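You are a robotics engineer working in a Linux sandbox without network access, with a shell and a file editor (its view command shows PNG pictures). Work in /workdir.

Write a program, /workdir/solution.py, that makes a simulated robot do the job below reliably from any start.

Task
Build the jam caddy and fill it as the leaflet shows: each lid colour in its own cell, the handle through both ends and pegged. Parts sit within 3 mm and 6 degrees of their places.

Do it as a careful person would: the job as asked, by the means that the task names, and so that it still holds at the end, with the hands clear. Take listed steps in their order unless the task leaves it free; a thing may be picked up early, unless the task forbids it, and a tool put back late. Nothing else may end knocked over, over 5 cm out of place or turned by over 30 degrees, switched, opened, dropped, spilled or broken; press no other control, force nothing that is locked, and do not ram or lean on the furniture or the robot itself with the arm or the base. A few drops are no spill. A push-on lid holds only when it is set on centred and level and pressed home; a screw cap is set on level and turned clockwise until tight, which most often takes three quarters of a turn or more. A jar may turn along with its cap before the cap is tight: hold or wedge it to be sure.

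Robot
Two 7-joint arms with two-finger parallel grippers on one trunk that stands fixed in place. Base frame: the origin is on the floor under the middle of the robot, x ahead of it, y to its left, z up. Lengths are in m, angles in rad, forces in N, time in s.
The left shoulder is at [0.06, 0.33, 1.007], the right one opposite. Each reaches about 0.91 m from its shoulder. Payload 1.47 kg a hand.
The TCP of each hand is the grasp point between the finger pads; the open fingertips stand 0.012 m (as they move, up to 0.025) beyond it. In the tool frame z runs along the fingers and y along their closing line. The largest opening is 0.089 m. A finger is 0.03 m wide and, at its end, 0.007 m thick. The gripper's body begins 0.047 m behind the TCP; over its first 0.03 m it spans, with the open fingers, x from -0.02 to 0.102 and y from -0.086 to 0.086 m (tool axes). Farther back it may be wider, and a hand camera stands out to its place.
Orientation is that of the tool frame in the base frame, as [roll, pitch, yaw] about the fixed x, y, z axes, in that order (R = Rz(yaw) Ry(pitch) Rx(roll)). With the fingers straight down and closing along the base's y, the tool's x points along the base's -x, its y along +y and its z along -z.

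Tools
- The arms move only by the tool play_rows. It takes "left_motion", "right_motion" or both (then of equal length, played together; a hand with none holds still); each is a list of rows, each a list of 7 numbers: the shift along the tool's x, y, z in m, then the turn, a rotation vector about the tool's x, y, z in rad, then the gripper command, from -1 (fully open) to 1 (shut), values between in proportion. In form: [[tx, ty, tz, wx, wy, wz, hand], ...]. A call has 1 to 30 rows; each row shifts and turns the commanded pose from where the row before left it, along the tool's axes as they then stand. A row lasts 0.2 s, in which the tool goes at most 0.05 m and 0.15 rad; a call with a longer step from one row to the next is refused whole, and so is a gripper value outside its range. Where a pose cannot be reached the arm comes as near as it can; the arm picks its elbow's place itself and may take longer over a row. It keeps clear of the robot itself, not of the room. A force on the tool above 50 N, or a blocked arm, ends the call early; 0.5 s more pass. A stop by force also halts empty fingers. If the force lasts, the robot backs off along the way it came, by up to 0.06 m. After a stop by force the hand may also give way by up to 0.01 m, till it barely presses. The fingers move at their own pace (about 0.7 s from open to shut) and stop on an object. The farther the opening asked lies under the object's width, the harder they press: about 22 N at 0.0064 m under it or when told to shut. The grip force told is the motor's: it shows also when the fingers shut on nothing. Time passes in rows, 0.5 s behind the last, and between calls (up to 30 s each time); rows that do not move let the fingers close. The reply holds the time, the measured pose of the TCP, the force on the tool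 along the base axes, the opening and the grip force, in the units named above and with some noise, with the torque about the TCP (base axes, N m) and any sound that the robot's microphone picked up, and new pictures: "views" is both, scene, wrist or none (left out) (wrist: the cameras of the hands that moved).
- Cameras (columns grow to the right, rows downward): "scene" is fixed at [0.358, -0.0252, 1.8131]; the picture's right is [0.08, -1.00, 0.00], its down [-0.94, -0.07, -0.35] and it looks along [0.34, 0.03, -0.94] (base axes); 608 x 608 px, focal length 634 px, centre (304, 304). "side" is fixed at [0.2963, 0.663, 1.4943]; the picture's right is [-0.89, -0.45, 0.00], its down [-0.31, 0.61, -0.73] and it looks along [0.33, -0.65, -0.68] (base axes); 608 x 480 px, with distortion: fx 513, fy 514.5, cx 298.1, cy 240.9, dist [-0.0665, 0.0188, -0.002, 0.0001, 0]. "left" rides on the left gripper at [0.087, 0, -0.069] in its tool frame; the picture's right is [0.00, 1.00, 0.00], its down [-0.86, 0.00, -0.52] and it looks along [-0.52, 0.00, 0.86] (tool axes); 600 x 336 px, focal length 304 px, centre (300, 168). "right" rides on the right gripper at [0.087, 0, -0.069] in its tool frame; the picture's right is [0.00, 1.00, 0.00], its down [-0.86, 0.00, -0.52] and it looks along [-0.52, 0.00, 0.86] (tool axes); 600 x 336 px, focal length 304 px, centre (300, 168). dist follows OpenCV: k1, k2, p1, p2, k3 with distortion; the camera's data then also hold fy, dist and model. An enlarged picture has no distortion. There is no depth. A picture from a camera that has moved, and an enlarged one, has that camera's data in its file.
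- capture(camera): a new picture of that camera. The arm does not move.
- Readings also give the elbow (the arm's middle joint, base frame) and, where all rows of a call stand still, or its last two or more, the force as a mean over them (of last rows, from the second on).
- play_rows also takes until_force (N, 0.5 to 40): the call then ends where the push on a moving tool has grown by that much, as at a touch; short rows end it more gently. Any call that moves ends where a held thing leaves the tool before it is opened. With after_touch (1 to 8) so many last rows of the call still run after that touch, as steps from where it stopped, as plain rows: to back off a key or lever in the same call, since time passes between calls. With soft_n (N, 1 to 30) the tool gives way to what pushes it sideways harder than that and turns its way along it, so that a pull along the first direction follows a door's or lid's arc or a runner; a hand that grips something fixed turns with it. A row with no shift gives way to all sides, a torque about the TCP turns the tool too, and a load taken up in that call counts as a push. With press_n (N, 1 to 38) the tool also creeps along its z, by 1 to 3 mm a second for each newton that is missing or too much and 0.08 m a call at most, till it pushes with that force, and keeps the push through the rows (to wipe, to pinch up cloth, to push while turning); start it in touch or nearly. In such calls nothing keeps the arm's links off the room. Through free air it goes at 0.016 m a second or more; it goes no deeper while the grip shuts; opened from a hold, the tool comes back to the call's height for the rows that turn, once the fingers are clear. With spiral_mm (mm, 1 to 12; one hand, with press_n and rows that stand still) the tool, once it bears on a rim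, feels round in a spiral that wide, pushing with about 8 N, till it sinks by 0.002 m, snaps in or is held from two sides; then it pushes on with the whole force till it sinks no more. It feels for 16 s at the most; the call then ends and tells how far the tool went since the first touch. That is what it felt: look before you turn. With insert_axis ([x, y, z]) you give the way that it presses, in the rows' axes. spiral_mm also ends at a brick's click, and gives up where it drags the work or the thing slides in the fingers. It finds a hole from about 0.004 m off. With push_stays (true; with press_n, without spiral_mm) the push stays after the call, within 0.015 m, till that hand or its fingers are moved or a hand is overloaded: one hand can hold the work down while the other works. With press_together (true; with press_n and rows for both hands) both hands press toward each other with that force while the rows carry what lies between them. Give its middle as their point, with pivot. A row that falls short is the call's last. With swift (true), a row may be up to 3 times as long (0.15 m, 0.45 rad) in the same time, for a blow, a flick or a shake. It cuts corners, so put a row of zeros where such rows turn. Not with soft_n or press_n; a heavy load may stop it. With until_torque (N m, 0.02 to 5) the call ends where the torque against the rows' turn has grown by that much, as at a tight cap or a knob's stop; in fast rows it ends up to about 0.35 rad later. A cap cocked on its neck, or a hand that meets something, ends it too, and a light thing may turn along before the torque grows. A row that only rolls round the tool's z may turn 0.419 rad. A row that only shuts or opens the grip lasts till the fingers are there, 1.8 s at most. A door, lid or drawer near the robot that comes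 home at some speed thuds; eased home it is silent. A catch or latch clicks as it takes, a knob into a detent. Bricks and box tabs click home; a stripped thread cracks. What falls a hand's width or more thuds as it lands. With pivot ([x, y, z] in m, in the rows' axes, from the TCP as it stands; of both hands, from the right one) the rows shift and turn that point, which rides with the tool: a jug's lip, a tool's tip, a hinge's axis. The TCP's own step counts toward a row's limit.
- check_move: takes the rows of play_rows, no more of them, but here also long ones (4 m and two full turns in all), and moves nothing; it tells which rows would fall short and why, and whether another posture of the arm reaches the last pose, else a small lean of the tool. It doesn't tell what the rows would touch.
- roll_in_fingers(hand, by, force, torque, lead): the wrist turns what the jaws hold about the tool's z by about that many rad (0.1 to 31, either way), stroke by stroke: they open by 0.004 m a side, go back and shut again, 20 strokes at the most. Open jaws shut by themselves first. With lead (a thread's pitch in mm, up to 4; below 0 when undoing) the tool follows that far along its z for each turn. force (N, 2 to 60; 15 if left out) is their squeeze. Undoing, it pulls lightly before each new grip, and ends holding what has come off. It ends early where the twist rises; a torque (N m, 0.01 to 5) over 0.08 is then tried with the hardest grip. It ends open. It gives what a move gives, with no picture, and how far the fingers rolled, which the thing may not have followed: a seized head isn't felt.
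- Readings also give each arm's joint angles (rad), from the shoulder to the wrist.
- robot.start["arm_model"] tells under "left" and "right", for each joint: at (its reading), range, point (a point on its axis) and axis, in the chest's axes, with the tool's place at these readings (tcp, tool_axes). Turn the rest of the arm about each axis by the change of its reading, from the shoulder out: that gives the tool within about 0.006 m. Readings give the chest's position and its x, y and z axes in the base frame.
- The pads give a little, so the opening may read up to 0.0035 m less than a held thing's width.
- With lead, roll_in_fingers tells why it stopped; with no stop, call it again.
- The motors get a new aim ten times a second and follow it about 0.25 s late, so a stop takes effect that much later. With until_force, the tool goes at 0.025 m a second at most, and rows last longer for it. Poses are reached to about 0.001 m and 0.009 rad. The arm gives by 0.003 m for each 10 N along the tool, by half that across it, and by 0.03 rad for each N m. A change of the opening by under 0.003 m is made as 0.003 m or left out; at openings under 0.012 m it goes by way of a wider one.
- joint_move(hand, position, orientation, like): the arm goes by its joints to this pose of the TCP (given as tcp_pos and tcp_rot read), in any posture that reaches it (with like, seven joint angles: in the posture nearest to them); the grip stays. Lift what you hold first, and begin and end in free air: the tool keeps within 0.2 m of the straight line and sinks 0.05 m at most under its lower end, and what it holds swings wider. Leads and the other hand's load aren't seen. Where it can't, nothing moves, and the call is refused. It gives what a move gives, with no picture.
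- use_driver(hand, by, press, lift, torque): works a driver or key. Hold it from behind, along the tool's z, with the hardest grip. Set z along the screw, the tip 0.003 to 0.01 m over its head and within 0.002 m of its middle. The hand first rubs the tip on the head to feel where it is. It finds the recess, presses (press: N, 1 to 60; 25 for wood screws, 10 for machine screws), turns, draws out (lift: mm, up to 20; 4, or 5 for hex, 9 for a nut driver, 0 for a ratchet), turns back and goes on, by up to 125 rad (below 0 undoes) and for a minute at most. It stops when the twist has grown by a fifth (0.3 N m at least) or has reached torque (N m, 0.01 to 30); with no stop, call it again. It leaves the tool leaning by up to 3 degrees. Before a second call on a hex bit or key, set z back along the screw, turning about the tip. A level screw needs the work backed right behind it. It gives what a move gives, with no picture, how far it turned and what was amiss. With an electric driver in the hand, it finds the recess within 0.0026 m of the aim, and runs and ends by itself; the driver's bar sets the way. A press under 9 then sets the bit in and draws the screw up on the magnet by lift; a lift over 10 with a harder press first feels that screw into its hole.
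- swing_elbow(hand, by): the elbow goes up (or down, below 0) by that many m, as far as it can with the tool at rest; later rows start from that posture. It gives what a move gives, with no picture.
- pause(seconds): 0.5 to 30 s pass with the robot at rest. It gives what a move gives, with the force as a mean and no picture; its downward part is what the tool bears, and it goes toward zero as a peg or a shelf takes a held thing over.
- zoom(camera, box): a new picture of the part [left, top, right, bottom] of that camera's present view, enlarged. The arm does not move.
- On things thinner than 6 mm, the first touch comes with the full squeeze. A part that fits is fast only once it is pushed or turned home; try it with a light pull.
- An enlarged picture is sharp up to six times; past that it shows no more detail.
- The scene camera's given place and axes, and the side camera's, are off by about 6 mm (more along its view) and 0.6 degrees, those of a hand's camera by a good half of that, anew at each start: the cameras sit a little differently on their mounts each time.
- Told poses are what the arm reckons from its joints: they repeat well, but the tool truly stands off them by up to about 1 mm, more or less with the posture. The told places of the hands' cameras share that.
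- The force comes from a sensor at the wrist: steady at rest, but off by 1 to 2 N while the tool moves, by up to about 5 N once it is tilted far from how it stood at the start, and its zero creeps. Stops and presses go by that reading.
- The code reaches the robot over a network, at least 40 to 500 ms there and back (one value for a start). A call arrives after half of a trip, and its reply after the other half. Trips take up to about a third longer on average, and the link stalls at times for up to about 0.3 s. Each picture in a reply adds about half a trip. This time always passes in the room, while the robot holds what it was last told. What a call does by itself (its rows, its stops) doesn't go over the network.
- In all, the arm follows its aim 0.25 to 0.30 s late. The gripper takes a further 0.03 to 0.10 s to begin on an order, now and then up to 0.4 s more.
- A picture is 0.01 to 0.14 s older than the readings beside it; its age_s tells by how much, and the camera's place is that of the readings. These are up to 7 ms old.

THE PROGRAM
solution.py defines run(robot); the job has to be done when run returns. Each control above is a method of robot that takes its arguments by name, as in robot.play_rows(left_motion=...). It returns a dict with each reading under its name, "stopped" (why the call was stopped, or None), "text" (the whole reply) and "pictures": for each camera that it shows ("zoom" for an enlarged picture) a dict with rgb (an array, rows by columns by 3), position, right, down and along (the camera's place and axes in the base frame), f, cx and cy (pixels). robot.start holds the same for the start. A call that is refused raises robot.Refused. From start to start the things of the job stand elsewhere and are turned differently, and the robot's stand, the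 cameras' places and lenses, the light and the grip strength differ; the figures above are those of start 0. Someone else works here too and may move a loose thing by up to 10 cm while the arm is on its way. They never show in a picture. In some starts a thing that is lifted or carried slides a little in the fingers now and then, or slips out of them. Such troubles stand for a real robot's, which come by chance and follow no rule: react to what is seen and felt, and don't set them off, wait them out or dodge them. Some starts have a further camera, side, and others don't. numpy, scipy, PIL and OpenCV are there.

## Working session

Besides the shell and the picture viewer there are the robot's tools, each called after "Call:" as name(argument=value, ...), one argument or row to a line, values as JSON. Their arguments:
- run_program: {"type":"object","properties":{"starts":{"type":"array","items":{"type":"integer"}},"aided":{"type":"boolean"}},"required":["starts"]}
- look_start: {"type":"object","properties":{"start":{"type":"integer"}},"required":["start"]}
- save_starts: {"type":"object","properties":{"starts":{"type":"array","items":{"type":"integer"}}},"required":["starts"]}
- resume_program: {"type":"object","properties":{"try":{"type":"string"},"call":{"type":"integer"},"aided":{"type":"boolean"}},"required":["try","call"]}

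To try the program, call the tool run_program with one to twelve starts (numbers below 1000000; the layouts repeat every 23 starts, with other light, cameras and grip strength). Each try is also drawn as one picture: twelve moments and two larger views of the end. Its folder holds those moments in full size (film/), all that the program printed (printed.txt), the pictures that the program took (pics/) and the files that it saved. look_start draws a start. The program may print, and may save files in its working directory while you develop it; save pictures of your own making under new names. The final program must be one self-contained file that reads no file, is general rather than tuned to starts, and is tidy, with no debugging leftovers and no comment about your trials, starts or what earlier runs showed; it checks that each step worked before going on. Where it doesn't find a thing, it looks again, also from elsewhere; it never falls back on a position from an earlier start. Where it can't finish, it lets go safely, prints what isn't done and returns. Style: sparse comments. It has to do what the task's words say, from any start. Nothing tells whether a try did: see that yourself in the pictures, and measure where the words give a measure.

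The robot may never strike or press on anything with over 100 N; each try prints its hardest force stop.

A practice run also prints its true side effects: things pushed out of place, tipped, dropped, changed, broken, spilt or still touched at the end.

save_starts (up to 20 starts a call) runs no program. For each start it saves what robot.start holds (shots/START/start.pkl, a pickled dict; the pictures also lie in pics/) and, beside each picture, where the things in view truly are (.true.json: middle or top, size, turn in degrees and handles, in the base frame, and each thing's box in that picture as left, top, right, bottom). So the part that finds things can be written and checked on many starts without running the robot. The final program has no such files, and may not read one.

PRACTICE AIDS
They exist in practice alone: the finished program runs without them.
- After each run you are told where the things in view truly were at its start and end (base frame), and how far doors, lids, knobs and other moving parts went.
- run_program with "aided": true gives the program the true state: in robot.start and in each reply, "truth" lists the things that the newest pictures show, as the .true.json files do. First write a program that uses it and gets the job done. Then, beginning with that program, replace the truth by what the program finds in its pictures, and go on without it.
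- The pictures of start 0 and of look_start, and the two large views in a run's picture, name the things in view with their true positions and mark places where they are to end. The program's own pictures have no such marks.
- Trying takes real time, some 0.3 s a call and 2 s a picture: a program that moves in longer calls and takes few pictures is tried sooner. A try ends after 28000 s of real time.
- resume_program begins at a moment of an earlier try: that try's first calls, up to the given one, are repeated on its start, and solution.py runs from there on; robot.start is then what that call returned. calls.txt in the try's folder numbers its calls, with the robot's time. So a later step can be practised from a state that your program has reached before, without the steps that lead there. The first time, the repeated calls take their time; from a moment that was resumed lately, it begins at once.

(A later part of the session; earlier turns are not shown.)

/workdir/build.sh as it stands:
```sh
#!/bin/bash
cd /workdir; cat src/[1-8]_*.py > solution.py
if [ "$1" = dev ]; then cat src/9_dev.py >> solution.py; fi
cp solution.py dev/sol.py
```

```bash
cd /workdir && sed -n 461,911p src/5_job.py
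```

```text
        if tally[self.frame][0] < 0.5:
            raise Trouble("the frame is not where it was")
        if tally[thing][0] < 0.45:
            raise Trouble(f"the {thing.name} is not where it should be")

    # ------------------------------------------------------------ taking

    def approach(self, hand, thing, width, T, play, slant=False, loosely=False):
        """Look at a loose thing from above and from near by, and pinch it. T is the tool for where it was last seen."""
        planned = thing.pose
        posts = [hand.within_reach(withdrawn(T, distance, slant)) for distance in range(75, 176, 20)]
        self.travel(hand, next((S for S in posts if self.clearance(hand_at(hand.opening), S) > 10), posts[-1]))
        self.behold(hand, thing)
        if thing.kind in ROUND:
            thing.pose = shift(*(thing.pose - planned)[:3, 3]) @ planned
        if apart(thing.shape, planned, thing.pose) > 20:
            return False
        rack = self.racks.pop(thing, None)
        if rack and norm((rack.pose - thing.pose)[:3, 3]) < 20:
            rack.pose = thing.pose
        T, seen = thing.pose @ inv(planned) @ T, thing.pose
        hand.grip(width + play)
        near = withdrawn(T, 35, slant)
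        hand.move(near, guard=None if self.roomy(hand, near) else 6)
        if not self.glance(hand, thing, 0):
            hand.move(hand.within_reach(withdrawn(T, 75, slant)))
            if not self.glance(hand, thing, 0):
                return False
        hand.move(T, guard=6)
        if norm((hand.pose - T)[:3, 3]) < 3.5 and hand.pinch(width, loosely):
            thing.pose = seen
            return True
        hand.move(hand.within_reach(withdrawn(hand.aim, 75, slant)), stride=15)
        return False

    def draw_frame_near(self, tolerance=13):
        """Slide the frame to the near edge of the board, where both hands reach all of it."""
        frame, goal = self.frame, shift(*apply(self.board.pose, WORKPLACE))
        for _ in range(6):
            frame.pose = frame.pose @ turn(z=180 * round(heading(frame.pose) / 180))
            if apart(frame.shape, frame.pose, goal) < tolerance:
                return
            _, hand, H = cheapest((-min(40, hand.spare_reach(frame.pose @ H)), hand, H)
                                  for lean in (20, 30, 40, 50) for hand in self.hands if not hand.load
                                  for H in [shift(0, 89.3 * hand.sign, PEAK) @ tool(180, lean)])
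            self.park(self.other(hand))
            if self.approach(hand, frame, 7.9, frame.pose @ H, play=37):
                end = shift(*goal[:2, 3], frame.pose[2, 3])
                hand.move(*(T @ inv(frame.pose) @ hand.aim for T in (shift(0.7 * (frame.pose - end)[0, 3]) @ end, end)),
                          stride=12)
                frame.pose = end
                hand.grip(30)
                hand.move(raised(hand.aim, 70))
                hand.grip(OPEN)
                self.behold(hand, frame)
        raise Trouble("the frame cannot be brought within reach")

    def take(self, thing):
        """Pick a loose thing up; one that lies awkwardly is first moved to a free spot. Returns the hand."""
        for _ in range(3):
            choice = self.choose(thing) if thing.misses < 4 else None
            hand, width, T, slant, held = choice or self.choose_anyhow(thing)
            if self.on_own_side(hand, T):
                self.watch(self.other(hand), thing)
            else:
                self.park(self.other(hand))
            if self.approach(hand, thing, width, T, 16 if choice else 12, slant, loosely=not choice):
                hand.hold(thing, held)
                way = -T[:3, 2] if slant else UP
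                if not hand.step(25 * way, stride=8, guard=12):
                    self.release(hand, None, slant)
                    break
                hand.move(hand.within_reach(shift(*(50 * way)) @ hand.aim), stride=20)
                thing.misses = 0
                if choice:
                    return hand
                self.set_down(hand)
                self.locate(thing)
            else:
                thing.misses += 1
        self.lose(thing)
        raise Trouble(f"the fingers do not get hold of the {thing.name}")

    def hand_over(self, giver, thing, M, width, H):
        """Pass the held thing to the other hand, which takes it from a better side. Returns that hand."""
        taker = self.other(giver)
        self.park(taker)
        self.travel(giver, M @ inv(thing.pose))
        taker.grip(width + 16)
        self.travel(taker, M @ H @ shift(z=-90))
        views = [self.rig.look(hand.side) for hand in self.hands]
        views.append(self.rig.look("scene", apply(M, thing.shape.corners)))
        seen = scan(views, thing, self.world, span(6, 1.5), span(12, 1.5), span(6, 1.5), 0, 0, 0)
        settle(views, thing, self.world, [(thing.pose, COARSE), (seen, FINE)], 6 * (2,))
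        T = self.place(thing) @ H
        taker.move(T @ shift(z=-45))
        if not (taker.move(T, guard=4) and taker.pinch(width)):
            taker.move(T @ shift(z=-90))
            self.park(taker)
            raise Trouble(f"the {thing.name} does not pass to the other hand")
        giver.load = None
        taker.hold(thing, inv(H))
        giver.grip(giver.opening + 12)
        giver.move(giver.aim @ shift(z=-90), stride=15)
        self.park(giver)
        giver.grip(OPEN)
        return taker

    def fetch(self, thing):
        """Get the thing into a hand that can set it in. Returns the hand and the goal, spun to suit."""
        hand = self.rig.hands.get(thing.parent) or self.take(thing)
        for _ in range(4):
            cost, goal, _ = self.ending(hand, thing, hand.width, inv(thing.pose))
            if cost < USELESS + 5:
                if not self.on_own_side(hand, hand.pose):
                    self.park(hand)
                self.watch(self.other(hand), thing)
                return hand, goal
            meeting = self.meeting(hand, thing)
            if not meeting:
                break
            hand = self.hand_over(hand, thing, *meeting)
        self.set_down(hand)
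        raise Trouble(f"the {thing.name} is not the right way up")

    # ------------------------------------------------------------ setting in

    def line_up(self, hand, thing, where, way=-UP, point=(0, 0, 0)):
        """Look and correct until the held thing stands at where(), judged at that point of it."""
        for _ in range(3):
            self.inspect(hand, thing)
            off = apart(thing.shape, self.place(thing), where())
            if off > 2.5 and not hand.move(where() @ inv(thing.pose), guard=5):
                hand.step(-6 * way)
                continue
            hand.trim(where() @ inv(thing.pose), apply(thing.pose, point), way)
            if off < 4:
                break

    def ease(self, hand, way, lead, across):
        """Feel the held thing past a rim that lies lead ahead; where it catches, try beside."""
        calm, origin, aimed = hand.feel(), hand.pose[:3, 3], hand.aim[:3, 3]
        nudges, depth, clear = iter(NUDGES), lead + 2, 0
        while clear < 2:
            arrived = hand.step(way * round(depth - (hand.aim[:3, 3] - aimed) @ way), stride=3, guard=3, rest=3)
            push = (calm - hand.force) @ way if arrived else np.inf
            if push < 0.7:
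                clear, depth = clear + 1, depth + 2
                continue
            nudge = next(nudges, None)
            if nudge is None:
                return False
            back = hand.aim if push < 1.5 else shift(*(-2 * way)) @ hand.aim
            aside = (origin + nudge @ across - hand.pose[:3, 3]) * across.any(0)
            hand.move(back, shift(*aside) @ back)
            clear = -1
        return True

    def seat(self, hand, thing, goal):
        """Lower the held thing into its place.

        The long divider passes between the ends askew. A short one first straddles it beside the notch.
        """
        entry, rim = RIMS[thing.kind]
        last, swing = SHORT.get(thing.kind, (0, 0, 0))[2], 22 * (thing.kind == "long divider")
        beside = -4 * np.sign(goal[1, 3]) * (thing.kind == "short divider")

        def over(height, angle=0.0):
            return self.place(thing.base) @ shift(0, beside, height) @ goal @ turn(z=angle)

        def level():
            return (inv(over(0)) @ self.place(thing))[2, 3]

        self.travel(hand, self.above(hand, over(entry, swing) @ inv(thing.pose)))
        self.inspect(hand, thing)
        if thing.kind == "peg" and self.misfit(thing.base)[0] > IN_PLACE:
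            raise Trouble("the handle has shifted")
        hand.move(over(110 if swing else entry + 20, swing) @ inv(thing.pose))
        hand.move(over(entry + 1, swing) @ inv(thing.pose), guard=5)
        if swing:
            self.inspect(hand, thing)
            hand.move(over(entry + 1) @ inv(thing.pose), guard=5)
        for _ in range(2):
            self.line_up(hand, thing, lambda: over(entry))
            entered = self.ease(hand, -UP, round(level() - rim), AHEAD if beside else LEVEL)
            if entered and beside:
                hand.step((0, -beside, 0), stride=2, guard=5)
                entered = self.ease(hand, -UP, round(level() - NOTCH_Z), SIDEWAYS)
            if entered:
                if thing.kind == "peg":
                    self.centre_handle(hand, thing.base)
                hand.step(UP * (last - level() - (0 if last else 3)), stride=10, guard=3 if last else 6)
                if level() < max(last + 2.5, 6):
                    return
            hand.step(UP * (entry + 3 - level()), stride=10)
        raise Trouble(f"the {thing.name} does not go in")

    def centre_handle(self, hand, bar):
        """Draw the handle along by the peg that has entered it, so that the peg's head clears the end."""
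        off, before = (inv(self.frame.pose) @ self.place(bar))[1, 3], hand.pose
        if abs(off) > 0.6:
            hand.step(self.frame.pose[:3, 1] * -round(off), stride=2, guard=4)
            bar.pose = shift(y=(hand.pose - before)[:3, 3] @ self.frame.pose[:3, 1]) @ bar.pose

    def release(self, hand, parent, slant=False):
        thing, hand.load = hand.load, None
        self.attach(thing, parent)
        hand.grip(hand.opening + 8)
        hand.move(hand.within_reach(withdrawn(hand.aim, 50, slant)), stride=15)
        hand.grip(OPEN)

    def thread(self, bar):
        """Pass the handle through both ends from the right. Returns the hand."""
        hand, goal = self.right, bar.goal

        def short_by(distance):
            return self.frame.pose @ shift(y=-distance) @ goal

        def to_go():
            return -(inv(self.frame.pose) @ self.place(bar))[1, 3]

        def push(distance, **options):
            return hand.step(self.frame.pose[:3, 1] * distance, stride=5, **options)

        hole = apply(inv(self.place(bar)) @ self.frame.pose, (0, -GABLE_OUT, HOLE_Z)) - bar.shape.middle
        if hand.load or norm(hole[::2]) > 6 or abs(hole[1]) > 119:
            hand, goal = self.fetch(bar)
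            self.travel(hand, short_by(119 + GABLE_OUT + 25) @ inv(bar.pose))
            self.inspect(hand, bar)
        else:
            bar.pose = bar.pose @ self.misfit(bar)[1]
            self.take_end(bar)
            hand.move(short_by(to_go()) @ inv(bar.pose), guard=8)
        tip = apply(inv(goal), (0, 119, HOLE_Z))
        try:
            for face in (119 + GABLE_OUT, 119 - GABLE_IN):
                for attempt in range(4):
                    if to_go() < face - 3:
                        break
                    if attempt == 3:
                        raise Trouble("the handle does not go through")
                    hand.move(short_by(face + 6) @ inv(bar.pose), stride=10, guard=8)
                    self.line_up(hand, bar, lambda: short_by(face + 4), self.frame.pose[:3, 1], tip)
                    if self.ease(hand, self.frame.pose[:3, 1], round(to_go() - face + 2), UPRIGHT):
                        break
                    push(to_go() - face - 6)
        except Trouble:
            if hand.load:
                push(to_go() - 119 - GABLE_OUT - 15, guard=10)
            raise
        room = -GABLE_OUT - 20 - apply(inv(self.frame.pose) @ hand.pose, (0, 0, tip_reach(16)))[1]
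        if room < to_go():
            push(room, guard=8)
            self.release(hand, self.frame)
            self.take_end(bar)
        try:
            for _ in range(4):
                push(round(to_go()), guard=10)
                self.inspect(hand, bar)
                if abs(to_go()) < 0.7:
                    break
        finally:
            if hand.load:
                self.release(hand, self.frame)
        return hand

    def take_end(self, bar):
        """Pinch the right end of the handle where it stands out of the frame."""
        hand, too_far = self.right, max(0.0, (inv(self.frame.pose) @ self.place(bar))[1, 3])
        self.watch(self.left, bar)
        T = self.place(bar) @ self.misfit(bar)[1] @ turn(z=180) @ grasp(16.0, -2, 115 + too_far, 10)
        self.travel(hand, raised(T, 40))
        hand.grip(30)
        if not (hand.move(T, guard=6) and hand.pinch(16.0)):
            raise Trouble("the handle's end is not between the fingers")
        hand.hold(bar, inv(hand.pose) @ self.place(bar))

    def sits(self, hand, thing):
        """Whether a thing that was let go shows at its goal, below which it cannot be."""
        self.inspect(hand, thing)
        thing.pose = raised(thing.pose, max(0.0, (thing.goal - thing.pose)[2, 3]))
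        return self.misfit(thing)[0] < IN_PLACE

    def confirm(self, hand, thing):
        """See that a thing sits at its goal, if need be from further off, and count it as done."""
        expected = thing.pose
        with suppress(Trouble):
            if self.sits(hand, thing):
                return self.accept(thing)
        thing.pose = expected
        self.watch(hand, thing)
        if self.sits(hand, thing):
            return self.accept(thing)
        if thing.kind in PLAY:
            self.attach(thing, None)
        raise Trouble(f"the {thing.name} does not sit in its place")

    def accept(self, thing):
        thing.pose = thing.pose @ self.misfit(thing)[1]
        self.attach(thing, thing.base)
        self.done.append(thing)

    def set_in(self, thing):
        """Bring a part to its goal from wherever it is."""
        if thing.kind == "peg" and self.misfit(thing.base)[0] > IN_PLACE:
            if self.right.load is thing:
                self.set_down(self.right)
            self.thread(thing.base)
        if thing not in self.world:
            self.recover(thing)
        if thing.parent is None and self.misfit(thing)[0] < IN_PLACE:
            return self.accept(thing)
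        if thing.kind == "handle":
            hand = self.thread(thing)
        else:
            hand, goal = self.fetch(thing)
            self.seat(hand, thing, goal)
            self.release(hand, thing.base)
            if thing.kind == "peg":  # It drops the last of the way.
                thing.pose = goal
        self.watch(self.other(hand), thing)
        self.confirm(hand, thing)

    def review(self, peg):
        """Look at a peg once more, from outside, and set it in again if it has been disturbed."""
        if peg not in self.done:
            return self.set_in(peg)
        for hand, its_peg in zip(self.hands, self.parts[-2:]):
            self.watch(hand, its_peg)
        self.done.remove(peg)
        self.confirm(self.nearest_hand(self.place(peg)[:3, 3]), peg)

    # ------------------------------------------------------------ the whole

    def prepare(self):
        """Find everything, fetch the frame, and list the parts with their goals in the leaflet's order."""
        self.survey()
        plan = self.read_leaflet()
        for hand in self.hands:
            self.calibrate(hand, 1)
        self.draw_frame_near()
        for hand in sorted(self.hands, key=lambda hand: -hand.pose[0, 3]):
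            self.calibrate(hand, 4)
        self.calibrate_scene()
        self.draw_frame_near()
        things, parts = self.find_parts(), []

        def add(name, base, goal):
            thing = next(t for t in things if t.name == name and t not in parts)
            thing.base, thing.goal, thing.home = base, goal, thing.pose[:3, 3]
            parts.append(thing)
            return thing

        for side in BOTH:
            add("slat", self.frame, shift(side * SLAT_X, 0, FLOOR))
        spine = add("long divider", self.frame, shift(z=FLOOR))
        for side in BOTH:
            add("short divider", spine, shift(y=-side * NOTCH_Y) @ turn(z=90))
        for (row, column), colour in plan.items():
            add(f"{colour} jar", self.frame, shift((2 * row - 1) * CELL_X, (column - 1) * CELL_Y, FLOOR))
        bar = add("handle", self.frame, shift(z=HOLE_Z - 8))
        for side in BOTH:
            add("peg", bar, shift(0, side * PEG_Y, 16 - PEG_SHAFT))
        self.parts = parts

    def clear_hands(self):
        """Note what has fallen, and take both hands up and out of the way."""
        for thing in [t for t in self.world if t.parent and t not in (*self.done, self.left.load, self.right.load)]:
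            self.lose(thing)
        for hand in sorted(self.hands, key=lambda hand: hand.pose[2, 3]):
            if not hand.load:
                hand.grip(max(hand.opening + 8, 20))
            if hand.pose[0, 3] > 500 and not hand.move(self.above(hand, hand.aim), guard=10):
                raise Trouble(f"the {hand.side} hand does not come free")
            self.park(hand)
            if not hand.load:
                hand.grip(OPEN)

    def free_spot(self, hand):
        """The tool's pose that stands what it holds on a free part of the board, or tips it off its head there."""
        thing, options = hand.load, []
        others = [(o.shape, self.place(o)) for o in self.world if o not in (thing, self.board)]
        on_its_head = thing.kind in ROUND and tilt(self.place(thing)) > 135
        for yaw, lean in itertools.product(range(90, 271, 45), (40,) if on_its_head else (0, 20)):
            S = turn(y=-lean) @ turn(z=yaw - heading(hand.pose)) @ hand.pose
            corners = apply(S @ thing.pose, thing.shape.corners)
            S = shift(*-corners.mean(0)[:2], -corners[:, 2].min()) @ S
            for x, y in itertools.product(range(-20, int(np.ptp(corners[:, 0]) / 2) - 245, -20), range(0, 421, 20)):
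                T = self.board.pose @ shift(x, y * hand.sign) @ S
                if hand.spare_reach(T) > 30:
                    gaps = np.array([gap(thing.shape, T @ thing.pose, *other) for other in others])
                    stretch = max(0, 50 - max(h.spare_reach(shift(*T[:3, 3]) @ POINT_DOWN) for h in self.hands))
                    options.append((sum(30 - gaps) / 4 + 50 * (gaps.min() < 5) + stretch / 4 + lean / 10
                                    + abs(y - 200) / 200, T))
        return cheapest((cost + self.strain(hand, raised(T, 5), hand.opening + 8, thing), T)
                        for cost, T in sorted(options, key=lambda option: option[0])[:200])[1]

    def set_down(self, hand):
        """Put down what the hand holds, and leave it to settle as it will."""
        thing, T = hand.load, self.free_spot(hand)
        self.park(self.other(hand))
        self.travel(hand, raised(T, 40))
        hand.move(raised(T, -25), guard=4)
        self.release(hand, None)
        self.lose(thing)

    def insist(self, step, *arguments):
        for attempts_left in range(5, -1, -1):
            try:
                if attempts_left < 5:
                    self.clear_hands()
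                    if self.parts:
                        self.check_frame()
                return step(*arguments)
            except Trouble as trouble:
                if not attempts_left:
                    raise
                print(f"Trying again: {trouble}.")

    def finish(self):
        """Leave nothing in the hands, and the hands clear."""
        for hand in self.hands:
            try:
                if hand.load:
                    self.clear_hands()
                    self.set_down(hand)
            except Trouble:
                if hand.load:
                    hand.move(raised(hand.aim, BOARD_Z - hand.aim[2, 3]), guard=4)
                    self.release(hand, None)
        self.clear_hands()

    def run(self):
        try:
            self.insist(self.prepare)
            for part in self.parts:
                self.insist(self.set_in, part)
            for peg in self.parts[-2:]:
                self.insist(self.review, peg)
            print("The caddy is built and filled.")
        except Exception as error:
            names = [part.name for part in self.parts if part not in self.done] or ["every part"]
            print(f"Not done, because {error}. Still to be set in: {', '.join(names)}.")
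        try:
            self.finish()
        except Trouble as trouble:
            print(f"The hands are not clear: {trouble}.")


def run(robot):
    Job(robot).run()
```

```bash
cd /workdir && ./build.sh dev
ls dev/drops.json dev/options.json dev/prepare_only 2>&1 | head
```

```text
ls: cannot access 'dev/drops.json': No such file or directory
ls: cannot access 'dev/options.json': No such file or directory
ls: cannot access 'dev/prepare_only': No such file or directory
```

Call:
run_program(
  starts=[127,128,129,130,131,132,138,139,140,141,142,143],
  aided=true,
)

```text
start 127: the program ran to its end; ended at 897 s after 548 calls; force stops 0; side effects: none; picture: runs/030_start127/film.png
truly, at the start (base frame, m): caddy frame middle [0.734, -0.024, 0.795], turned -91.0 degrees; side slat middle [0.591, 0.279, 0.748], turned -91.0 degrees; side slat middle [0.646, 0.278, 0.748], turned -91.0 degrees; long divider middle [0.704, 0.277, 0.748], turned -91.0 degrees; short divider middle [0.764, 0.346, 0.748], turned -91.0 degrees; short divider middle [0.761, 0.201, 0.748], turned -91.0 degrees; strawberry jam jar middle [0.668, -0.317, 0.76], turned -116.0 degrees; apricot jam jar middle [0.581, -0.401, 0.76], turned -99.0 degrees; plum jam jar middle [0.67, -0.232, 0.76], turned -82.0 degrees; gooseberry jam jar middle [0.583, -0.316, 0.76], turned -115.0 degrees; blueberry jam jar middle [0.666, -0.402, 0.76], turned -98.0 degrees; lemon jam jar middle [0.585, -0.231, 0.76], turned -81.0 degrees; handle bar middle [0.748, -0.314, 0.749], turned -91.0 degrees; peg middle [0.593, 0.139, 0.752], turned -91.0 degrees; peg middle [0.663, 0.138, 0.752], turned -91.0 degrees; cream work board middle [0.794, -0.025, 0.738], turned -91.0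 degrees
truly, at the end (base frame, m): caddy frame middle [0.616, -0.022, 0.795], turned -90.0 degrees; side slat middle [0.674, -0.023, 0.756], turned -90.0 degrees; side slat middle [0.556, -0.022, 0.756], turned -90.0 degrees; long divider middle [0.616, -0.022, 0.756], turned -90.0 degrees; short divider middle [0.616, 0.005, 0.756], turned 180.0 degrees; short divider middle [0.615, -0.05, 0.756], turned 0.0 degrees; strawberry jam jar middle [0.584, 0.035, 0.768], turned -116.0 degrees; apricot jam jar middle [0.585, -0.021, 0.768], turned -66.0 degrees; plum jam jar middle [0.586, -0.077, 0.768], turned -81.0 degrees; gooseberry jam jar middle [0.647, 0.033, 0.768], turned -99.0 degrees; blueberry jam jar middle [0.647, -0.021, 0.768], turned 67.0 degrees; lemon jam jar middle [0.647, -0.077, 0.768], turned -79.0 degrees; handle bar middle [0.615, -0.02, 0.838], turned 90.0 degrees; peg middle [0.616, 0.081, 0.844], turned -84.0 degrees; peg middle [0.614, -0.122, 0.844], turned 10.0 degrees; cream work board middle [0.794, -0.025, 0.738], turned -91.0 degrees
The caddy is built and filled.

start 128: the program ran to its end; ended at 1026 s after 535 calls; force stops 0; side effects: none; picture: runs/030_start128/film.png
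truly, at the start (base frame, m): caddy frame middle [0.741, -0.035, 0.795], turned -89.0 degrees; side slat middle [0.585, 0.262, 0.748], turned -89.0 degrees; side slat middle [0.64, 0.263, 0.748], turned -89.0 degrees; long divider middle [0.698, 0.264, 0.748], turned -89.0 degrees; short divider middle [0.756, 0.335, 0.748], turned -89.0 degrees; short divider middle [0.759, 0.19, 0.748], turned -89.0 degrees; strawberry jam jar middle [0.687, -0.331, 0.76], turned -114.0 degrees; apricot jam jar middle [0.604, -0.418, 0.76], turned -97.0 degrees; plum jam jar middle [0.686, -0.246, 0.76], turned -80.0 degrees; gooseberry jam jar middle [0.602, -0.333, 0.76], turned -113.0 degrees; blueberry jam jar middle [0.689, -0.416, 0.76], turned -96.0 degrees; lemon jam jar middle [0.601, -0.248, 0.76], turned -79.0 degrees; handle bar middle [0.767, -0.325, 0.749], turned -89.0 degrees; peg middle [0.593, 0.122, 0.752], turned -89.0 degrees; peg middle [0.663, 0.123, 0.752], turned -89.0 degrees; cream work board middle [0.801, -0.034, 0.738], turned -89.0 degrees
truly, at the end (base frame, m): caddy frame middle [0.624, -0.043, 0.795], turned -90.0 degrees; side slat middle [0.683, -0.043, 0.756], turned -90.0 degrees; side slat middle [0.565, -0.043, 0.756], turned -90.0 degrees; long divider middle [0.624, -0.043, 0.756], turned -90.0 degrees; short divider middle [0.624, -0.071, 0.756], turned 0.0 degrees; short divider middle [0.623, -0.015, 0.756], turned 0.0 degrees; strawberry jam jar middle [0.593, 0.013, 0.768], turned -114.0 degrees; apricot jam jar middle [0.594, -0.043, 0.768], turned -68.0 degrees; plum jam jar middle [0.593, -0.097, 0.768], turned -83.0 degrees; gooseberry jam jar middle [0.655, 0.014, 0.768], turned -99.0 degrees; blueberry jam jar middle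 [0.655, -0.042, 0.768], turned 65.0 degrees; lemon jam jar middle [0.655, -0.098, 0.768], turned -81.0 degrees; handle bar middle [0.624, -0.043, 0.838], turned 90.0 degrees; peg middle [0.625, 0.059, 0.844], turned -105.0 degrees; peg middle [0.624, -0.144, 0.844], turned -24.0 degrees; cream work board middle [0.801, -0.034, 0.738], turned -89.0 degrees
The caddy is built and filled.

start 129: the program ran to its end; ended at 1370 s after 751 calls; force stops 0; side effects: none; picture: runs/030_start129/film.png
truly, at the start (base frame, m): caddy frame middle [0.738, -0.065, 0.795], turned -87.0 degrees; side slat middle [0.572, 0.226, 0.748], turned -87.0 degrees; side slat middle [0.627, 0.229, 0.748], turned -87.0 degrees; long divider middle [0.685, 0.233, 0.748], turned -87.0 degrees; short divider middle [0.74, 0.306, 0.748], turned -87.0 degrees; short divider middle [0.748, 0.161, 0.748], turned -87.0 degrees; strawberry jam jar middle [0.695, -0.363, 0.76], turned -112.0 degrees; apricot jam jar middle [0.614, -0.452, 0.76], turned -95.0 degrees; plum jam jar middle [0.69, -0.278, 0.76], turned -78.0 degrees; gooseberry jam jar middle [0.61, -0.367, 0.76], turned -111.0 degrees; blueberry jam jar middle [0.699, -0.448, 0.76], turned -94.0 degrees; lemon jam jar middle [0.605, -0.283, 0.76], turned -77.0 degrees; handle bar middle [0.774, -0.353, 0.749], turned -87.0 degrees; peg middle [0.585, 0.087, 0.752], turned -87.0 degrees; peg middle [0.654, 0.091, 0.752], turned -87.0 degrees
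truly, at the end (base frame, m): caddy frame middle [0.634, -0.088, 0.795], turned -90.0 degrees; side slat middle [0.693, -0.088, 0.756], turned -90.0 degrees; side slat middle [0.575, -0.089, 0.756], turned -90.0 degrees; long divider middle [0.634, -0.089, 0.756], turned -90.0 degrees; short divider middle [0.634, -0.116, 0.756], turned -2.0 degrees; short divider middle [0.634, -0.061, 0.756], turned -5.0 degrees; strawberry jam jar middle [0.604, -0.033, 0.768], turned -115.0 degrees; apricot jam jar middle [0.604, -0.088, 0.768], turned -69.0 degrees; plum jam jar middle [0.605, -0.143, 0.768], turned -80.0 degrees; gooseberry jam jar middle [0.664, -0.031, 0.768], turned -101.0 degrees; blueberry jam jar middle [0.667, -0.091, 0.768], turned -12.0 degrees; lemon jam jar middle [0.665, -0.143, 0.768], turned -109.0 degrees; handle bar middle [0.634, -0.087, 0.838], turned 90.0 degrees; peg middle [0.633, 0.015, 0.844], turned -41.0 degrees; peg middle [0.635, -0.188, 0.844], turned -43.0 degrees; cream work board middle [0.798, -0.062, 0.738], turned -87.0 degrees
Trying again: the short divider does not go in.
Trying again: the green jar has slipped from the fingers.
Trying again: the peg has slipped from the fingers.
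The caddy is built and filled.

start 130: the program ran to its end; ended at 894 s after 582 calls; force stops 0; side effects: none; picture: runs/030_start130/film.png
truly, at the start (base frame, m): caddy frame middle [0.734, 0.021, 0.795], turned -91.0 degrees; side slat middle [0.589, 0.323, 0.748], turned -91.0 degrees; side slat middle [0.644, 0.322, 0.748], turned -91.0 degrees; long divider middle [0.702, 0.321, 0.748], turned -91.0 degrees; short divider middle [0.762, 0.39, 0.748], turned -91.0 degrees; short divider middle [0.76, 0.245, 0.748], turned -91.0 degrees; strawberry jam jar middle [0.669, -0.273, 0.76], turned -116.0 degrees; apricot jam jar middle [0.582, -0.357, 0.76], turned -99.0 degrees; plum jam jar middle [0.67, -0.188, 0.76], turned -82.0 degrees; gooseberry jam jar middle [0.584, -0.272, 0.76], turned -115.0 degrees; blueberry jam jar middle [0.667, -0.358, 0.76], turned -98.0 degrees; lemon jam jar middle [0.585, -0.187, 0.76], turned -81.0 degrees; handle bar middle [0.749, -0.27, 0.749], turned -91.0 degrees; peg middle [0.591, 0.183, 0.752], turned -91.0 degrees; peg middle [0.661, 0.182, 0.752], turned -91.0 degrees
truly, at the end (base frame, m): caddy frame middle [0.616, 0.016, 0.795], turned -90.0 degrees; side slat middle [0.675, 0.016, 0.756], turned -90.0 degrees; side slat middle [0.557, 0.016, 0.756], turned -90.0 degrees; long divider middle [0.616, 0.016, 0.756], turned -90.0 degrees; short divider middle [0.616, 0.044, 0.756], turned 180.0 degrees; short divider middle [0.616, -0.012, 0.756], turned 0.0 degrees; strawberry jam jar middle [0.585, 0.073, 0.768], turned -116.0 degrees; apricot jam jar middle [0.585, 0.018, 0.768], turned -82.0 degrees; plum jam jar middle [0.585, -0.038, 0.768], turned -81.0 degrees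; gooseberry jam jar middle [0.647, 0.073, 0.768], turned -99.0 degrees; blueberry jam jar middle [0.646, 0.016, 0.768], turned 51.0 degrees; lemon jam jar middle [0.647, -0.038, 0.768], turned -81.0 degrees; handle bar middle [0.616, 0.017, 0.838], turned -90.0 degrees; peg middle [0.615, 0.119, 0.844], turned -19.0 degrees; peg middle [0.615, -0.085, 0.844], turned -43.0 degrees; cream work board middle [0.794, 0.02, 0.738], turned -91.0 degrees
The caddy is built and filled.

start 131: the program ran to its end; ended at 1229 s after 743 calls; force stops 0; side effects: none; picture: runs/030_start131/film.png
truly, at the start (base frame, m): caddy frame middle [0.726, 0.056, 0.795], turned -89.0 degrees; side slat middle [0.571, 0.353, 0.748], turned -89.0 degrees; side slat middle [0.626, 0.354, 0.748], turned -89.0 degrees; long divider middle [0.684, 0.355, 0.748], turned -89.0 degrees; short divider middle [0.742, 0.426, 0.748], turned -89.0 degrees; short divider middle [0.744, 0.281, 0.748], turned -89.0 degrees; strawberry jam jar middle [0.671, -0.24, 0.76], turned -114.0 degrees; apricot jam jar middle [0.587, -0.327, 0.76], turned -97.0 degrees; plum jam jar middle [0.67, -0.155, 0.76], turned -80.0 degrees; gooseberry jam jar middle [0.586, -0.242, 0.76], turned -113.0 degrees; blueberry jam jar middle [0.672, -0.325, 0.76], turned -96.0 degrees; lemon jam jar middle [0.585, -0.157, 0.76], turned -79.0 degrees; handle bar middle [0.751, -0.234, 0.749], turned -89.0 degrees; peg middle [0.578, 0.213, 0.752], turned -89.0 degrees; peg middle [0.648, 0.214, 0.752], turned -89.0 degrees; cream work board middle [0.786, 0.057, 0.738], turned -89.0 degrees
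truly, at the end (base frame, m): caddy frame middle [0.6, 0.051, 0.795], turned -90.0 degrees; side slat middle [0.659, 0.051, 0.756], turned -90.0 degrees; side slat middle [0.541, 0.051, 0.756], turned -90.0 degrees; long divider middle [0.6, 0.05, 0.756], turned -90.0 degrees; short divider middle [0.6, 0.022, 0.756], turned 180.0 degrees; short divider middle [0.6, 0.078, 0.756], turned 0.0 degrees; strawberry jam jar middle [0.57, 0.107, 0.768], turned -114.0 degrees; apricot jam jar middle [0.571, 0.051, 0.768], turned 8.0 degrees; plum jam jar middle [0.569, -0.005, 0.768], turned -81.0 degrees; gooseberry jam jar middle [0.631, 0.106, 0.768], turned -99.0 degrees; blueberry jam jar middle [0.631, 0.052, 0.768], turned -96.0 degrees; lemon jam jar middle [0.632, -0.004, 0.768], turned -80.0 degrees; handle bar middle [0.6, 0.05, 0.838], turned -90.0 degrees; peg middle [0.6, 0.152, 0.844], turned 41.0 degrees; peg middle [0.6, -0.052, 0.844], turned 4.0 degrees; cream work board middle [0.786, 0.057, 0.738], turned -89.0 degrees
Trying again: the peg does not sit in its place.
Trying again: the handle has shifted.
The caddy is built and filled.

start 132: the program ran to its end; ended at 814 s after 552 calls; force stops 0; side effects: none; picture: runs/030_start132/film.png
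truly, at the start (base frame, m): caddy frame middle [0.713, -0.066, 0.795], turned -91.0 degrees; side slat middle [0.567, 0.236, 0.748], turned -91.0 degrees; side slat middle [0.622, 0.236, 0.748], turned -91.0 degrees; long divider middle [0.68, 0.235, 0.748], turned -91.0 degrees; short divider middle [0.741, 0.304, 0.748], turned -91.0 degrees; short divider middle [0.738, 0.159, 0.748], turned -91.0 degrees; strawberry jam jar middle [0.648, -0.36, 0.76], turned -116.0 degrees; apricot jam jar middle [0.562, -0.444, 0.76], turned -99.0 degrees; plum jam jar middle [0.649, -0.275, 0.76], turned -82.0 degrees; gooseberry jam jar middle [0.563, -0.359, 0.76], turned -115.0 degrees; blueberry jam jar middle [0.647, -0.445, 0.76], turned -98.0 degrees; lemon jam jar middle [0.564, -0.274, 0.76], turned -81.0 degrees; handle bar middle [0.728, -0.356, 0.749], turned -91.0 degrees; peg middle [0.57, 0.096, 0.752], turned -91.0 degrees; peg middle [0.64, 0.095, 0.752], turned -91.0 degrees
truly, at the end (base frame, m): caddy frame middle [0.598, -0.058, 0.795], turned -90.0 degrees; side slat middle [0.657, -0.058, 0.756], turned -90.0 degrees; side slat middle [0.539, -0.058, 0.756], turned -90.0 degrees; long divider middle [0.598, -0.058, 0.756], turned -90.0 degrees; short divider middle [0.598, -0.031, 0.756], turned 0.0 degrees; short divider middle [0.598, -0.085, 0.756], turned 0.0 degrees; strawberry jam jar middle [0.568, -0.002, 0.768], turned -115.0 degrees; apricot jam jar middle [0.567, -0.058, 0.768], turned -67.0 degrees; plum jam jar middle [0.567, -0.112, 0.768], turned -82.0 degrees; gooseberry jam jar middle [0.629, -0.001, 0.768], turned -71.0 degrees; blueberry jam jar middle [0.63, -0.057, 0.768], turned 67.0 degrees; lemon jam jar middle [0.629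, -0.113, 0.768], turned -110.0 degrees; handle bar middle [0.598, -0.059, 0.838], turned 90.0 degrees; peg middle [0.598, 0.043, 0.844], turned -44.0 degrees; peg middle [0.598, -0.161, 0.844], turned -28.0 degrees; cream work board middle [0.773, -0.067, 0.738], turned -91.0 degrees
The caddy is built and filled.

start 138: the program ran to its end; ended at 1224 s after 703 calls; force stops 0; side effects: none; picture: runs/030_start138/film.png
truly, at the start (base frame, m): caddy frame middle [0.746, 0.0, 0.795], turned -91.0 degrees; side slat middle [0.6, 0.302, 0.748], turned -91.0 degrees; side slat middle [0.655, 0.301, 0.748], turned -91.0 degrees; long divider middle [0.713, 0.3, 0.748], turned -91.0 degrees; short divider middle [0.772, 0.37, 0.748], turned -91.0 degrees; short divider middle [0.771, 0.225, 0.748], turned -91.0 degrees; strawberry jam jar middle [0.683, -0.294, 0.76], turned -116.0 degrees; apricot jam jar middle [0.597, -0.378, 0.76], turned -99.0 degrees; plum jam jar middle [0.684, -0.209, 0.76], turned -82.0 degrees; gooseberry jam jar middle [0.598, -0.293, 0.76], turned -115.0 degrees; blueberry jam jar middle [0.682, -0.379, 0.76], turned -98.0 degrees; lemon jam jar middle [0.599, -0.208, 0.76], turned -81.0 degrees; handle bar middle [0.763, -0.29, 0.749], turned -91.0 degrees; peg middle [0.603, 0.162, 0.752], turned -91.0 degrees; peg middle [0.673, 0.161, 0.752], turned -91.0 degrees
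truly, at the end (base frame, m): caddy frame middle [0.627, 0.001, 0.795], turned -90.0 degrees; side slat middle [0.685, 0.001, 0.756], turned -90.0 degrees; side slat middle [0.568, 0.001, 0.756], turned -90.0 degrees; long divider middle [0.627, 0.001, 0.756], turned -90.0 degrees; short divider middle [0.626, 0.029, 0.756], turned -179.0 degrees; short divider middle [0.627, -0.027, 0.756], turned -1.0 degrees; strawberry jam jar middle [0.597, 0.057, 0.768], turned -115.0 degrees; apricot jam jar middle [0.596, 0.001, 0.768], turned -70.0 degrees; plum jam jar middle [0.596, -0.053, 0.768], turned -81.0 degrees; gooseberry jam jar middle [0.658, 0.055, 0.768], turned 2.0 degrees; blueberry jam jar middle [0.656, 0.002, 0.768], turned 51.0 degrees; lemon jam jar middle [0.659, -0.055, 0.768], turned -81.0 degrees; handle bar middle [0.626, 0.001, 0.838], turned -90.0 degrees; peg middle [0.627, 0.102, 0.844], turned 7.0 degrees; peg middle [0.626, -0.1, 0.844], turned -41.0 degrees; cream work board middle [0.806, -0.001, 0.738], turned -91.0 degrees
Trying again: the green jar has slipped from the fingers.
The caddy is built and filled.

start 139: the program ran to its end; ended at 932 s after 571 calls; force stops 0; side effects: none; picture: runs/030_start139/film.png
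truly, at the start (base frame, m): caddy frame middle [0.743, 0.02, 0.795], turned -87.0 degrees; side slat middle [0.576, 0.311, 0.748], turned -87.0 degrees; side slat middle [0.631, 0.314, 0.748], turned -87.0 degrees; long divider middle [0.689, 0.317, 0.748], turned -87.0 degrees; short divider middle [0.744, 0.39, 0.748], turned -87.0 degrees; short divider middle [0.752, 0.245, 0.748], turned -87.0 degrees; strawberry jam jar middle [0.7, -0.278, 0.76], turned -112.0 degrees; apricot jam jar middle [0.62, -0.368, 0.76], turned -95.0 degrees; plum jam jar middle [0.695, -0.193, 0.76], turned -78.0 degrees; gooseberry jam jar middle [0.615, -0.283, 0.76], turned -111.0 degrees; blueberry jam jar middle [0.705, -0.363, 0.76], turned -94.0 degrees; lemon jam jar middle [0.61, -0.198, 0.76], turned -77.0 degrees; handle bar middle [0.779, -0.269, 0.749], turned -87.0 degrees; peg middle [0.589, 0.171, 0.752], turned -87.0 degrees; peg middle [0.659, 0.175, 0.752], turned -87.0 degrees
truly, at the end (base frame, m): caddy frame middle [0.616, 0.025, 0.795], turned -89.0 degrees; side slat middle [0.675, 0.025, 0.756], turned -89.0 degrees; side slat middle [0.557, 0.024, 0.756], turned -89.0 degrees; long divider middle [0.616, 0.024, 0.756], turned -89.0 degrees; short divider middle [0.616, -0.003, 0.756], turned -180.0 degrees; short divider middle [0.616, 0.052, 0.756], turned 1.0 degrees; strawberry jam jar middle [0.584, 0.081, 0.768], turned -114.0 degrees; apricot jam jar middle [0.585, 0.025, 0.768], turned -52.0 degrees; plum jam jar middle [0.587, -0.031, 0.768], turned -80.0 degrees; gooseberry jam jar middle [0.648, 0.08, 0.768], turned -98.0 degrees; blueberry jam jar middle [0.647, 0.026, 0.768], turned 54.0 degrees; lemon jam jar middle [0.648, -0.03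, 0.768], turned -79.0 degrees; handle bar middle [0.616, 0.025, 0.838], turned -89.0 degrees; peg middle [0.615, 0.127, 0.844], turned -40.0 degrees; peg middle [0.617, -0.077, 0.844], turned -26.0 degrees; cream work board middle [0.803, 0.023, 0.738], turned -87.0 degrees
The caddy is built and filled.

start 140: the program ran to its end; ended at 1120 s after 638 calls; force stops 0; side effects: none; picture: runs/030_start140/film.png
truly, at the start (base frame, m): caddy frame middle [0.716, 0.061, 0.795], turned -89.0 degrees; side slat middle [0.559, 0.358, 0.748], turned -89.0 degrees; side slat middle [0.614, 0.359, 0.748], turned -89.0 degrees; long divider middle [0.672, 0.36, 0.748], turned -89.0 degrees; short divider middle [0.73, 0.431, 0.748], turned -89.0 degrees; short divider middle [0.733, 0.286, 0.748], turned -89.0 degrees; strawberry jam jar middle [0.662, -0.235, 0.76], turned -114.0 degrees; apricot jam jar middle [0.579, -0.322, 0.76], turned -97.0 degrees; plum jam jar middle [0.66, -0.15, 0.76], turned -80.0 degrees; gooseberry jam jar middle [0.577, -0.237, 0.76], turned -113.0 degrees; blueberry jam jar middle [0.664, -0.32, 0.76], turned -96.0 degrees; lemon jam jar middle [0.575, -0.152, 0.76], turned -79.0 degrees; handle bar middle [0.742, -0.229, 0.749], turned -89.0 degrees; peg middle [0.567, 0.218, 0.752], turned -89.0 degrees; peg middle [0.637, 0.219, 0.752], turned -89.0 degrees
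truly, at the end (base frame, m): caddy frame middle [0.602, 0.052, 0.795], turned -90.0 degrees; side slat middle [0.661, 0.052, 0.756], turned -90.0 degrees; side slat middle [0.543, 0.051, 0.756], turned -90.0 degrees; long divider middle [0.602, 0.052, 0.756], turned -90.0 degrees; short divider middle [0.602, 0.024, 0.756], turned -180.0 degrees; short divider middle [0.602, 0.079, 0.756], turned 0.0 degrees; strawberry jam jar middle [0.571, 0.107, 0.768], turned -115.0 degrees; apricot jam jar middle [0.572, 0.052, 0.768], turned 7.0 degrees; plum jam jar middle [0.572, -0.003, 0.768], turned -79.0 degrees; gooseberry jam jar middle [0.634, 0.108, 0.768], turned -98.0 degrees; blueberry jam jar middle [0.633, 0.052, 0.768], turned 59.0 degrees; lemon jam jar middle [0.633, -0.004, 0.768], turned -79.0 degrees; handle bar middle [0.602, 0.051, 0.838], turned -90.0 degrees; peg middle [0.602, 0.153, 0.844], turned -12.0 degrees; peg middle [0.601, -0.051, 0.844], turned -41.0 degrees; cream work board middle [0.776, 0.062, 0.738], turned -89.0 degrees
The caddy is built and filled.

start 141: the program ran to its end; ended at 858 s after 579 calls; force stops 0; side effects: none; picture: runs/030_start141/film.png
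truly, at the start (base frame, m): caddy frame middle [0.745, -0.028, 0.795], turned -92.0 degrees; side slat middle [0.606, 0.277, 0.748], turned -92.0 degrees; side slat middle [0.661, 0.275, 0.748], turned -92.0 degrees; long divider middle [0.719, 0.273, 0.748], turned -92.0 degrees; short divider middle [0.78, 0.341, 0.748], turned -92.0 degrees; short divider middle [0.775, 0.196, 0.748], turned -92.0 degrees; strawberry jam jar middle [0.675, -0.321, 0.76], turned -117.0 degrees; apricot jam jar middle [0.587, -0.403, 0.76], turned -100.0 degrees; plum jam jar middle [0.678, -0.236, 0.76], turned -83.0 degrees; gooseberry jam jar middle [0.59, -0.318, 0.76], turned -116.0 degrees; blueberry jam jar middle [0.672, -0.406, 0.76], turned -99.0 degrees; lemon jam jar middle [0.593, -0.233, 0.76], turned -82.0 degrees; handle bar middle [0.755, -0.318, 0.749], turned -92.0 degrees; peg middle [0.606, 0.137, 0.752], turned -92.0 degrees; peg middle [0.676, 0.135, 0.752], turned -92.0 degrees
truly, at the end (base frame, m): caddy frame middle [0.624, -0.025, 0.795], turned -90.0 degrees; side slat middle [0.683, -0.025, 0.756], turned -90.0 degrees; side slat middle [0.565, -0.025, 0.756], turned -90.0 degrees; long divider middle [0.624, -0.026, 0.756], turned -90.0 degrees; short divider middle [0.625, 0.002, 0.756], turned 180.0 degrees; short divider middle [0.624, -0.054, 0.756], turned -1.0 degrees; strawberry jam jar middle [0.594, 0.03, 0.768], turned -115.0 degrees; apricot jam jar middle [0.593, -0.025, 0.768], turned 5.0 degrees; plum jam jar middle [0.593, -0.081, 0.768], turned -81.0 degrees; gooseberry jam jar middle [0.655, 0.03, 0.768], turned -99.0 degrees; blueberry jam jar middle [0.654, -0.026, 0.768], turned 53.0 degrees; lemon jam jar middle [0.656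, -0.08, 0.768], turned -80.0 degrees; handle bar middle [0.624, -0.024, 0.838], turned -90.0 degrees; peg middle [0.624, 0.077, 0.844], turned -45.0 degrees; peg middle [0.624, -0.126, 0.844], turned -41.0 degrees; cream work board middle [0.805, -0.03, 0.738], turned -92.0 degrees
The caddy is built and filled.

start 142: the program ran to its end; ended at 863 s after 573 calls; force stops 0; side effects: none; picture: runs/030_start142/film.png
truly, at the start (base frame, m): caddy frame middle [0.731, -0.01, 0.795], turned -92.0 degrees; side slat middle [0.589, 0.294, 0.748], turned -92.0 degrees; side slat middle [0.644, 0.293, 0.748], turned -92.0 degrees; long divider middle [0.702, 0.291, 0.748], turned -92.0 degrees; short divider middle [0.763, 0.359, 0.748], turned -92.0 degrees; short divider middle [0.759, 0.214, 0.748], turned -92.0 degrees; strawberry jam jar middle [0.663, -0.303, 0.76], turned -117.0 degrees; apricot jam jar middle [0.576, -0.386, 0.76], turned -100.0 degrees; plum jam jar middle [0.665, -0.218, 0.76], turned -83.0 degrees; gooseberry jam jar middle [0.578, -0.301, 0.76], turned -116.0 degrees; blueberry jam jar middle [0.661, -0.388, 0.76], turned -99.0 degrees; lemon jam jar middle [0.58, -0.216, 0.76], turned -82.0 degrees; handle bar middle [0.743, -0.3, 0.749], turned -92.0 degrees; peg middle [0.59, 0.154, 0.752], turned -92.0 degrees; peg middle [0.66, 0.152, 0.752], turned -92.0 degrees
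truly, at the end (base frame, m): caddy frame middle [0.619, -0.009, 0.795], turned -90.0 degrees; side slat middle [0.679, -0.008, 0.756], turned -90.0 degrees; side slat middle [0.56, -0.009, 0.756], turned -90.0 degrees; long divider middle [0.62, -0.008, 0.756], turned -90.0 degrees; short divider middle [0.62, 0.02, 0.756], turned -180.0 degrees; short divider middle [0.619, -0.036, 0.756], turned 0.0 degrees; strawberry jam jar middle [0.589, 0.047, 0.768], turned -116.0 degrees; apricot jam jar middle [0.589, -0.009, 0.768], turned -68.0 degrees; plum jam jar middle [0.589, -0.064, 0.768], turned -83.0 degrees; gooseberry jam jar middle [0.651, 0.047, 0.768], turned -100.0 degrees; blueberry jam jar middle [0.65, -0.007, 0.768], turned 67.0 degrees; lemon jam jar middle [0.651, -0.064, 0.768], turned -81.0 degrees; handle bar middle [0.619, -0.009, 0.838], turned -90.0 degrees; peg middle [0.619, 0.092, 0.844], turned -39.0 degrees; peg middle [0.62, -0.111, 0.844], turned -42.0 degrees; cream work board middle [0.791, -0.012, 0.738], turned -92.0 degrees
The caddy is built and filled.

start 143: the program ran to its end; ended at 882 s after 533 calls; force stops 0; side effects: none; picture: runs/030_start143/film.png
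truly, at the start (base frame, m): caddy frame middle [0.724, -0.043, 0.795], turned -93.0 degrees; side slat middle [0.588, 0.264, 0.748], turned -93.0 degrees; side slat middle [0.643, 0.261, 0.748], turned -93.0 degrees; long divider middle [0.7, 0.259, 0.748], turned -93.0 degrees; short divider middle [0.763, 0.326, 0.748], turned -93.0 degrees; short divider middle [0.756, 0.181, 0.748], turned -93.0 degrees; strawberry jam jar middle [0.65, -0.335, 0.76], turned -118.0 degrees; apricot jam jar middle [0.561, -0.416, 0.76], turned -101.0 degrees; plum jam jar middle [0.654, -0.25, 0.76], turned -84.0 degrees; gooseberry jam jar middle [0.565, -0.331, 0.76], turned -117.0 degrees; blueberry jam jar middle [0.646, -0.419, 0.76], turned -100.0 degrees; lemon jam jar middle [0.569, -0.246, 0.76], turned -83.0 degrees; handle bar middle [0.73, -0.333, 0.749], turned -93.0 degrees; peg middle [0.586, 0.124, 0.752], turned -93.0 degrees; peg middle [0.656, 0.121, 0.752], turned -93.0 degrees
truly, at the end (base frame, m): caddy frame middle [0.603, -0.023, 0.795], turned -90.0 degrees; side slat middle [0.662, -0.023, 0.756], turned -90.0 degrees; side slat middle [0.544, -0.023, 0.756], turned -90.0 degrees; long divider middle [0.603, -0.022, 0.756], turned -90.0 degrees; short divider middle [0.603, 0.006, 0.756], turned -180.0 degrees; short divider middle [0.603, -0.05, 0.756], turned 0.0 degrees; strawberry jam jar middle [0.572, 0.033, 0.768], turned -114.0 degrees; apricot jam jar middle [0.573, -0.023, 0.768], turned 23.0 degrees; plum jam jar middle [0.573, -0.078, 0.768], turned -82.0 degrees; gooseberry jam jar middle [0.633, 0.034, 0.768], turned -100.0 degrees; blueberry jam jar middle [0.633, -0.023, 0.768], turned 65.0 degrees; lemon jam jar middle [0.635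, -0.078, 0.768], turned -80.0 degrees; handle bar middle [0.603, -0.022, 0.838], turned 90.0 degrees; peg middle [0.603, 0.08, 0.844], turned -23.0 degrees; peg middle [0.603, -0.123, 0.844], turned 1.0 degrees; cream work board middle [0.784, -0.045, 0.738], turned -93.0 degrees
The caddy is built and filled.
```

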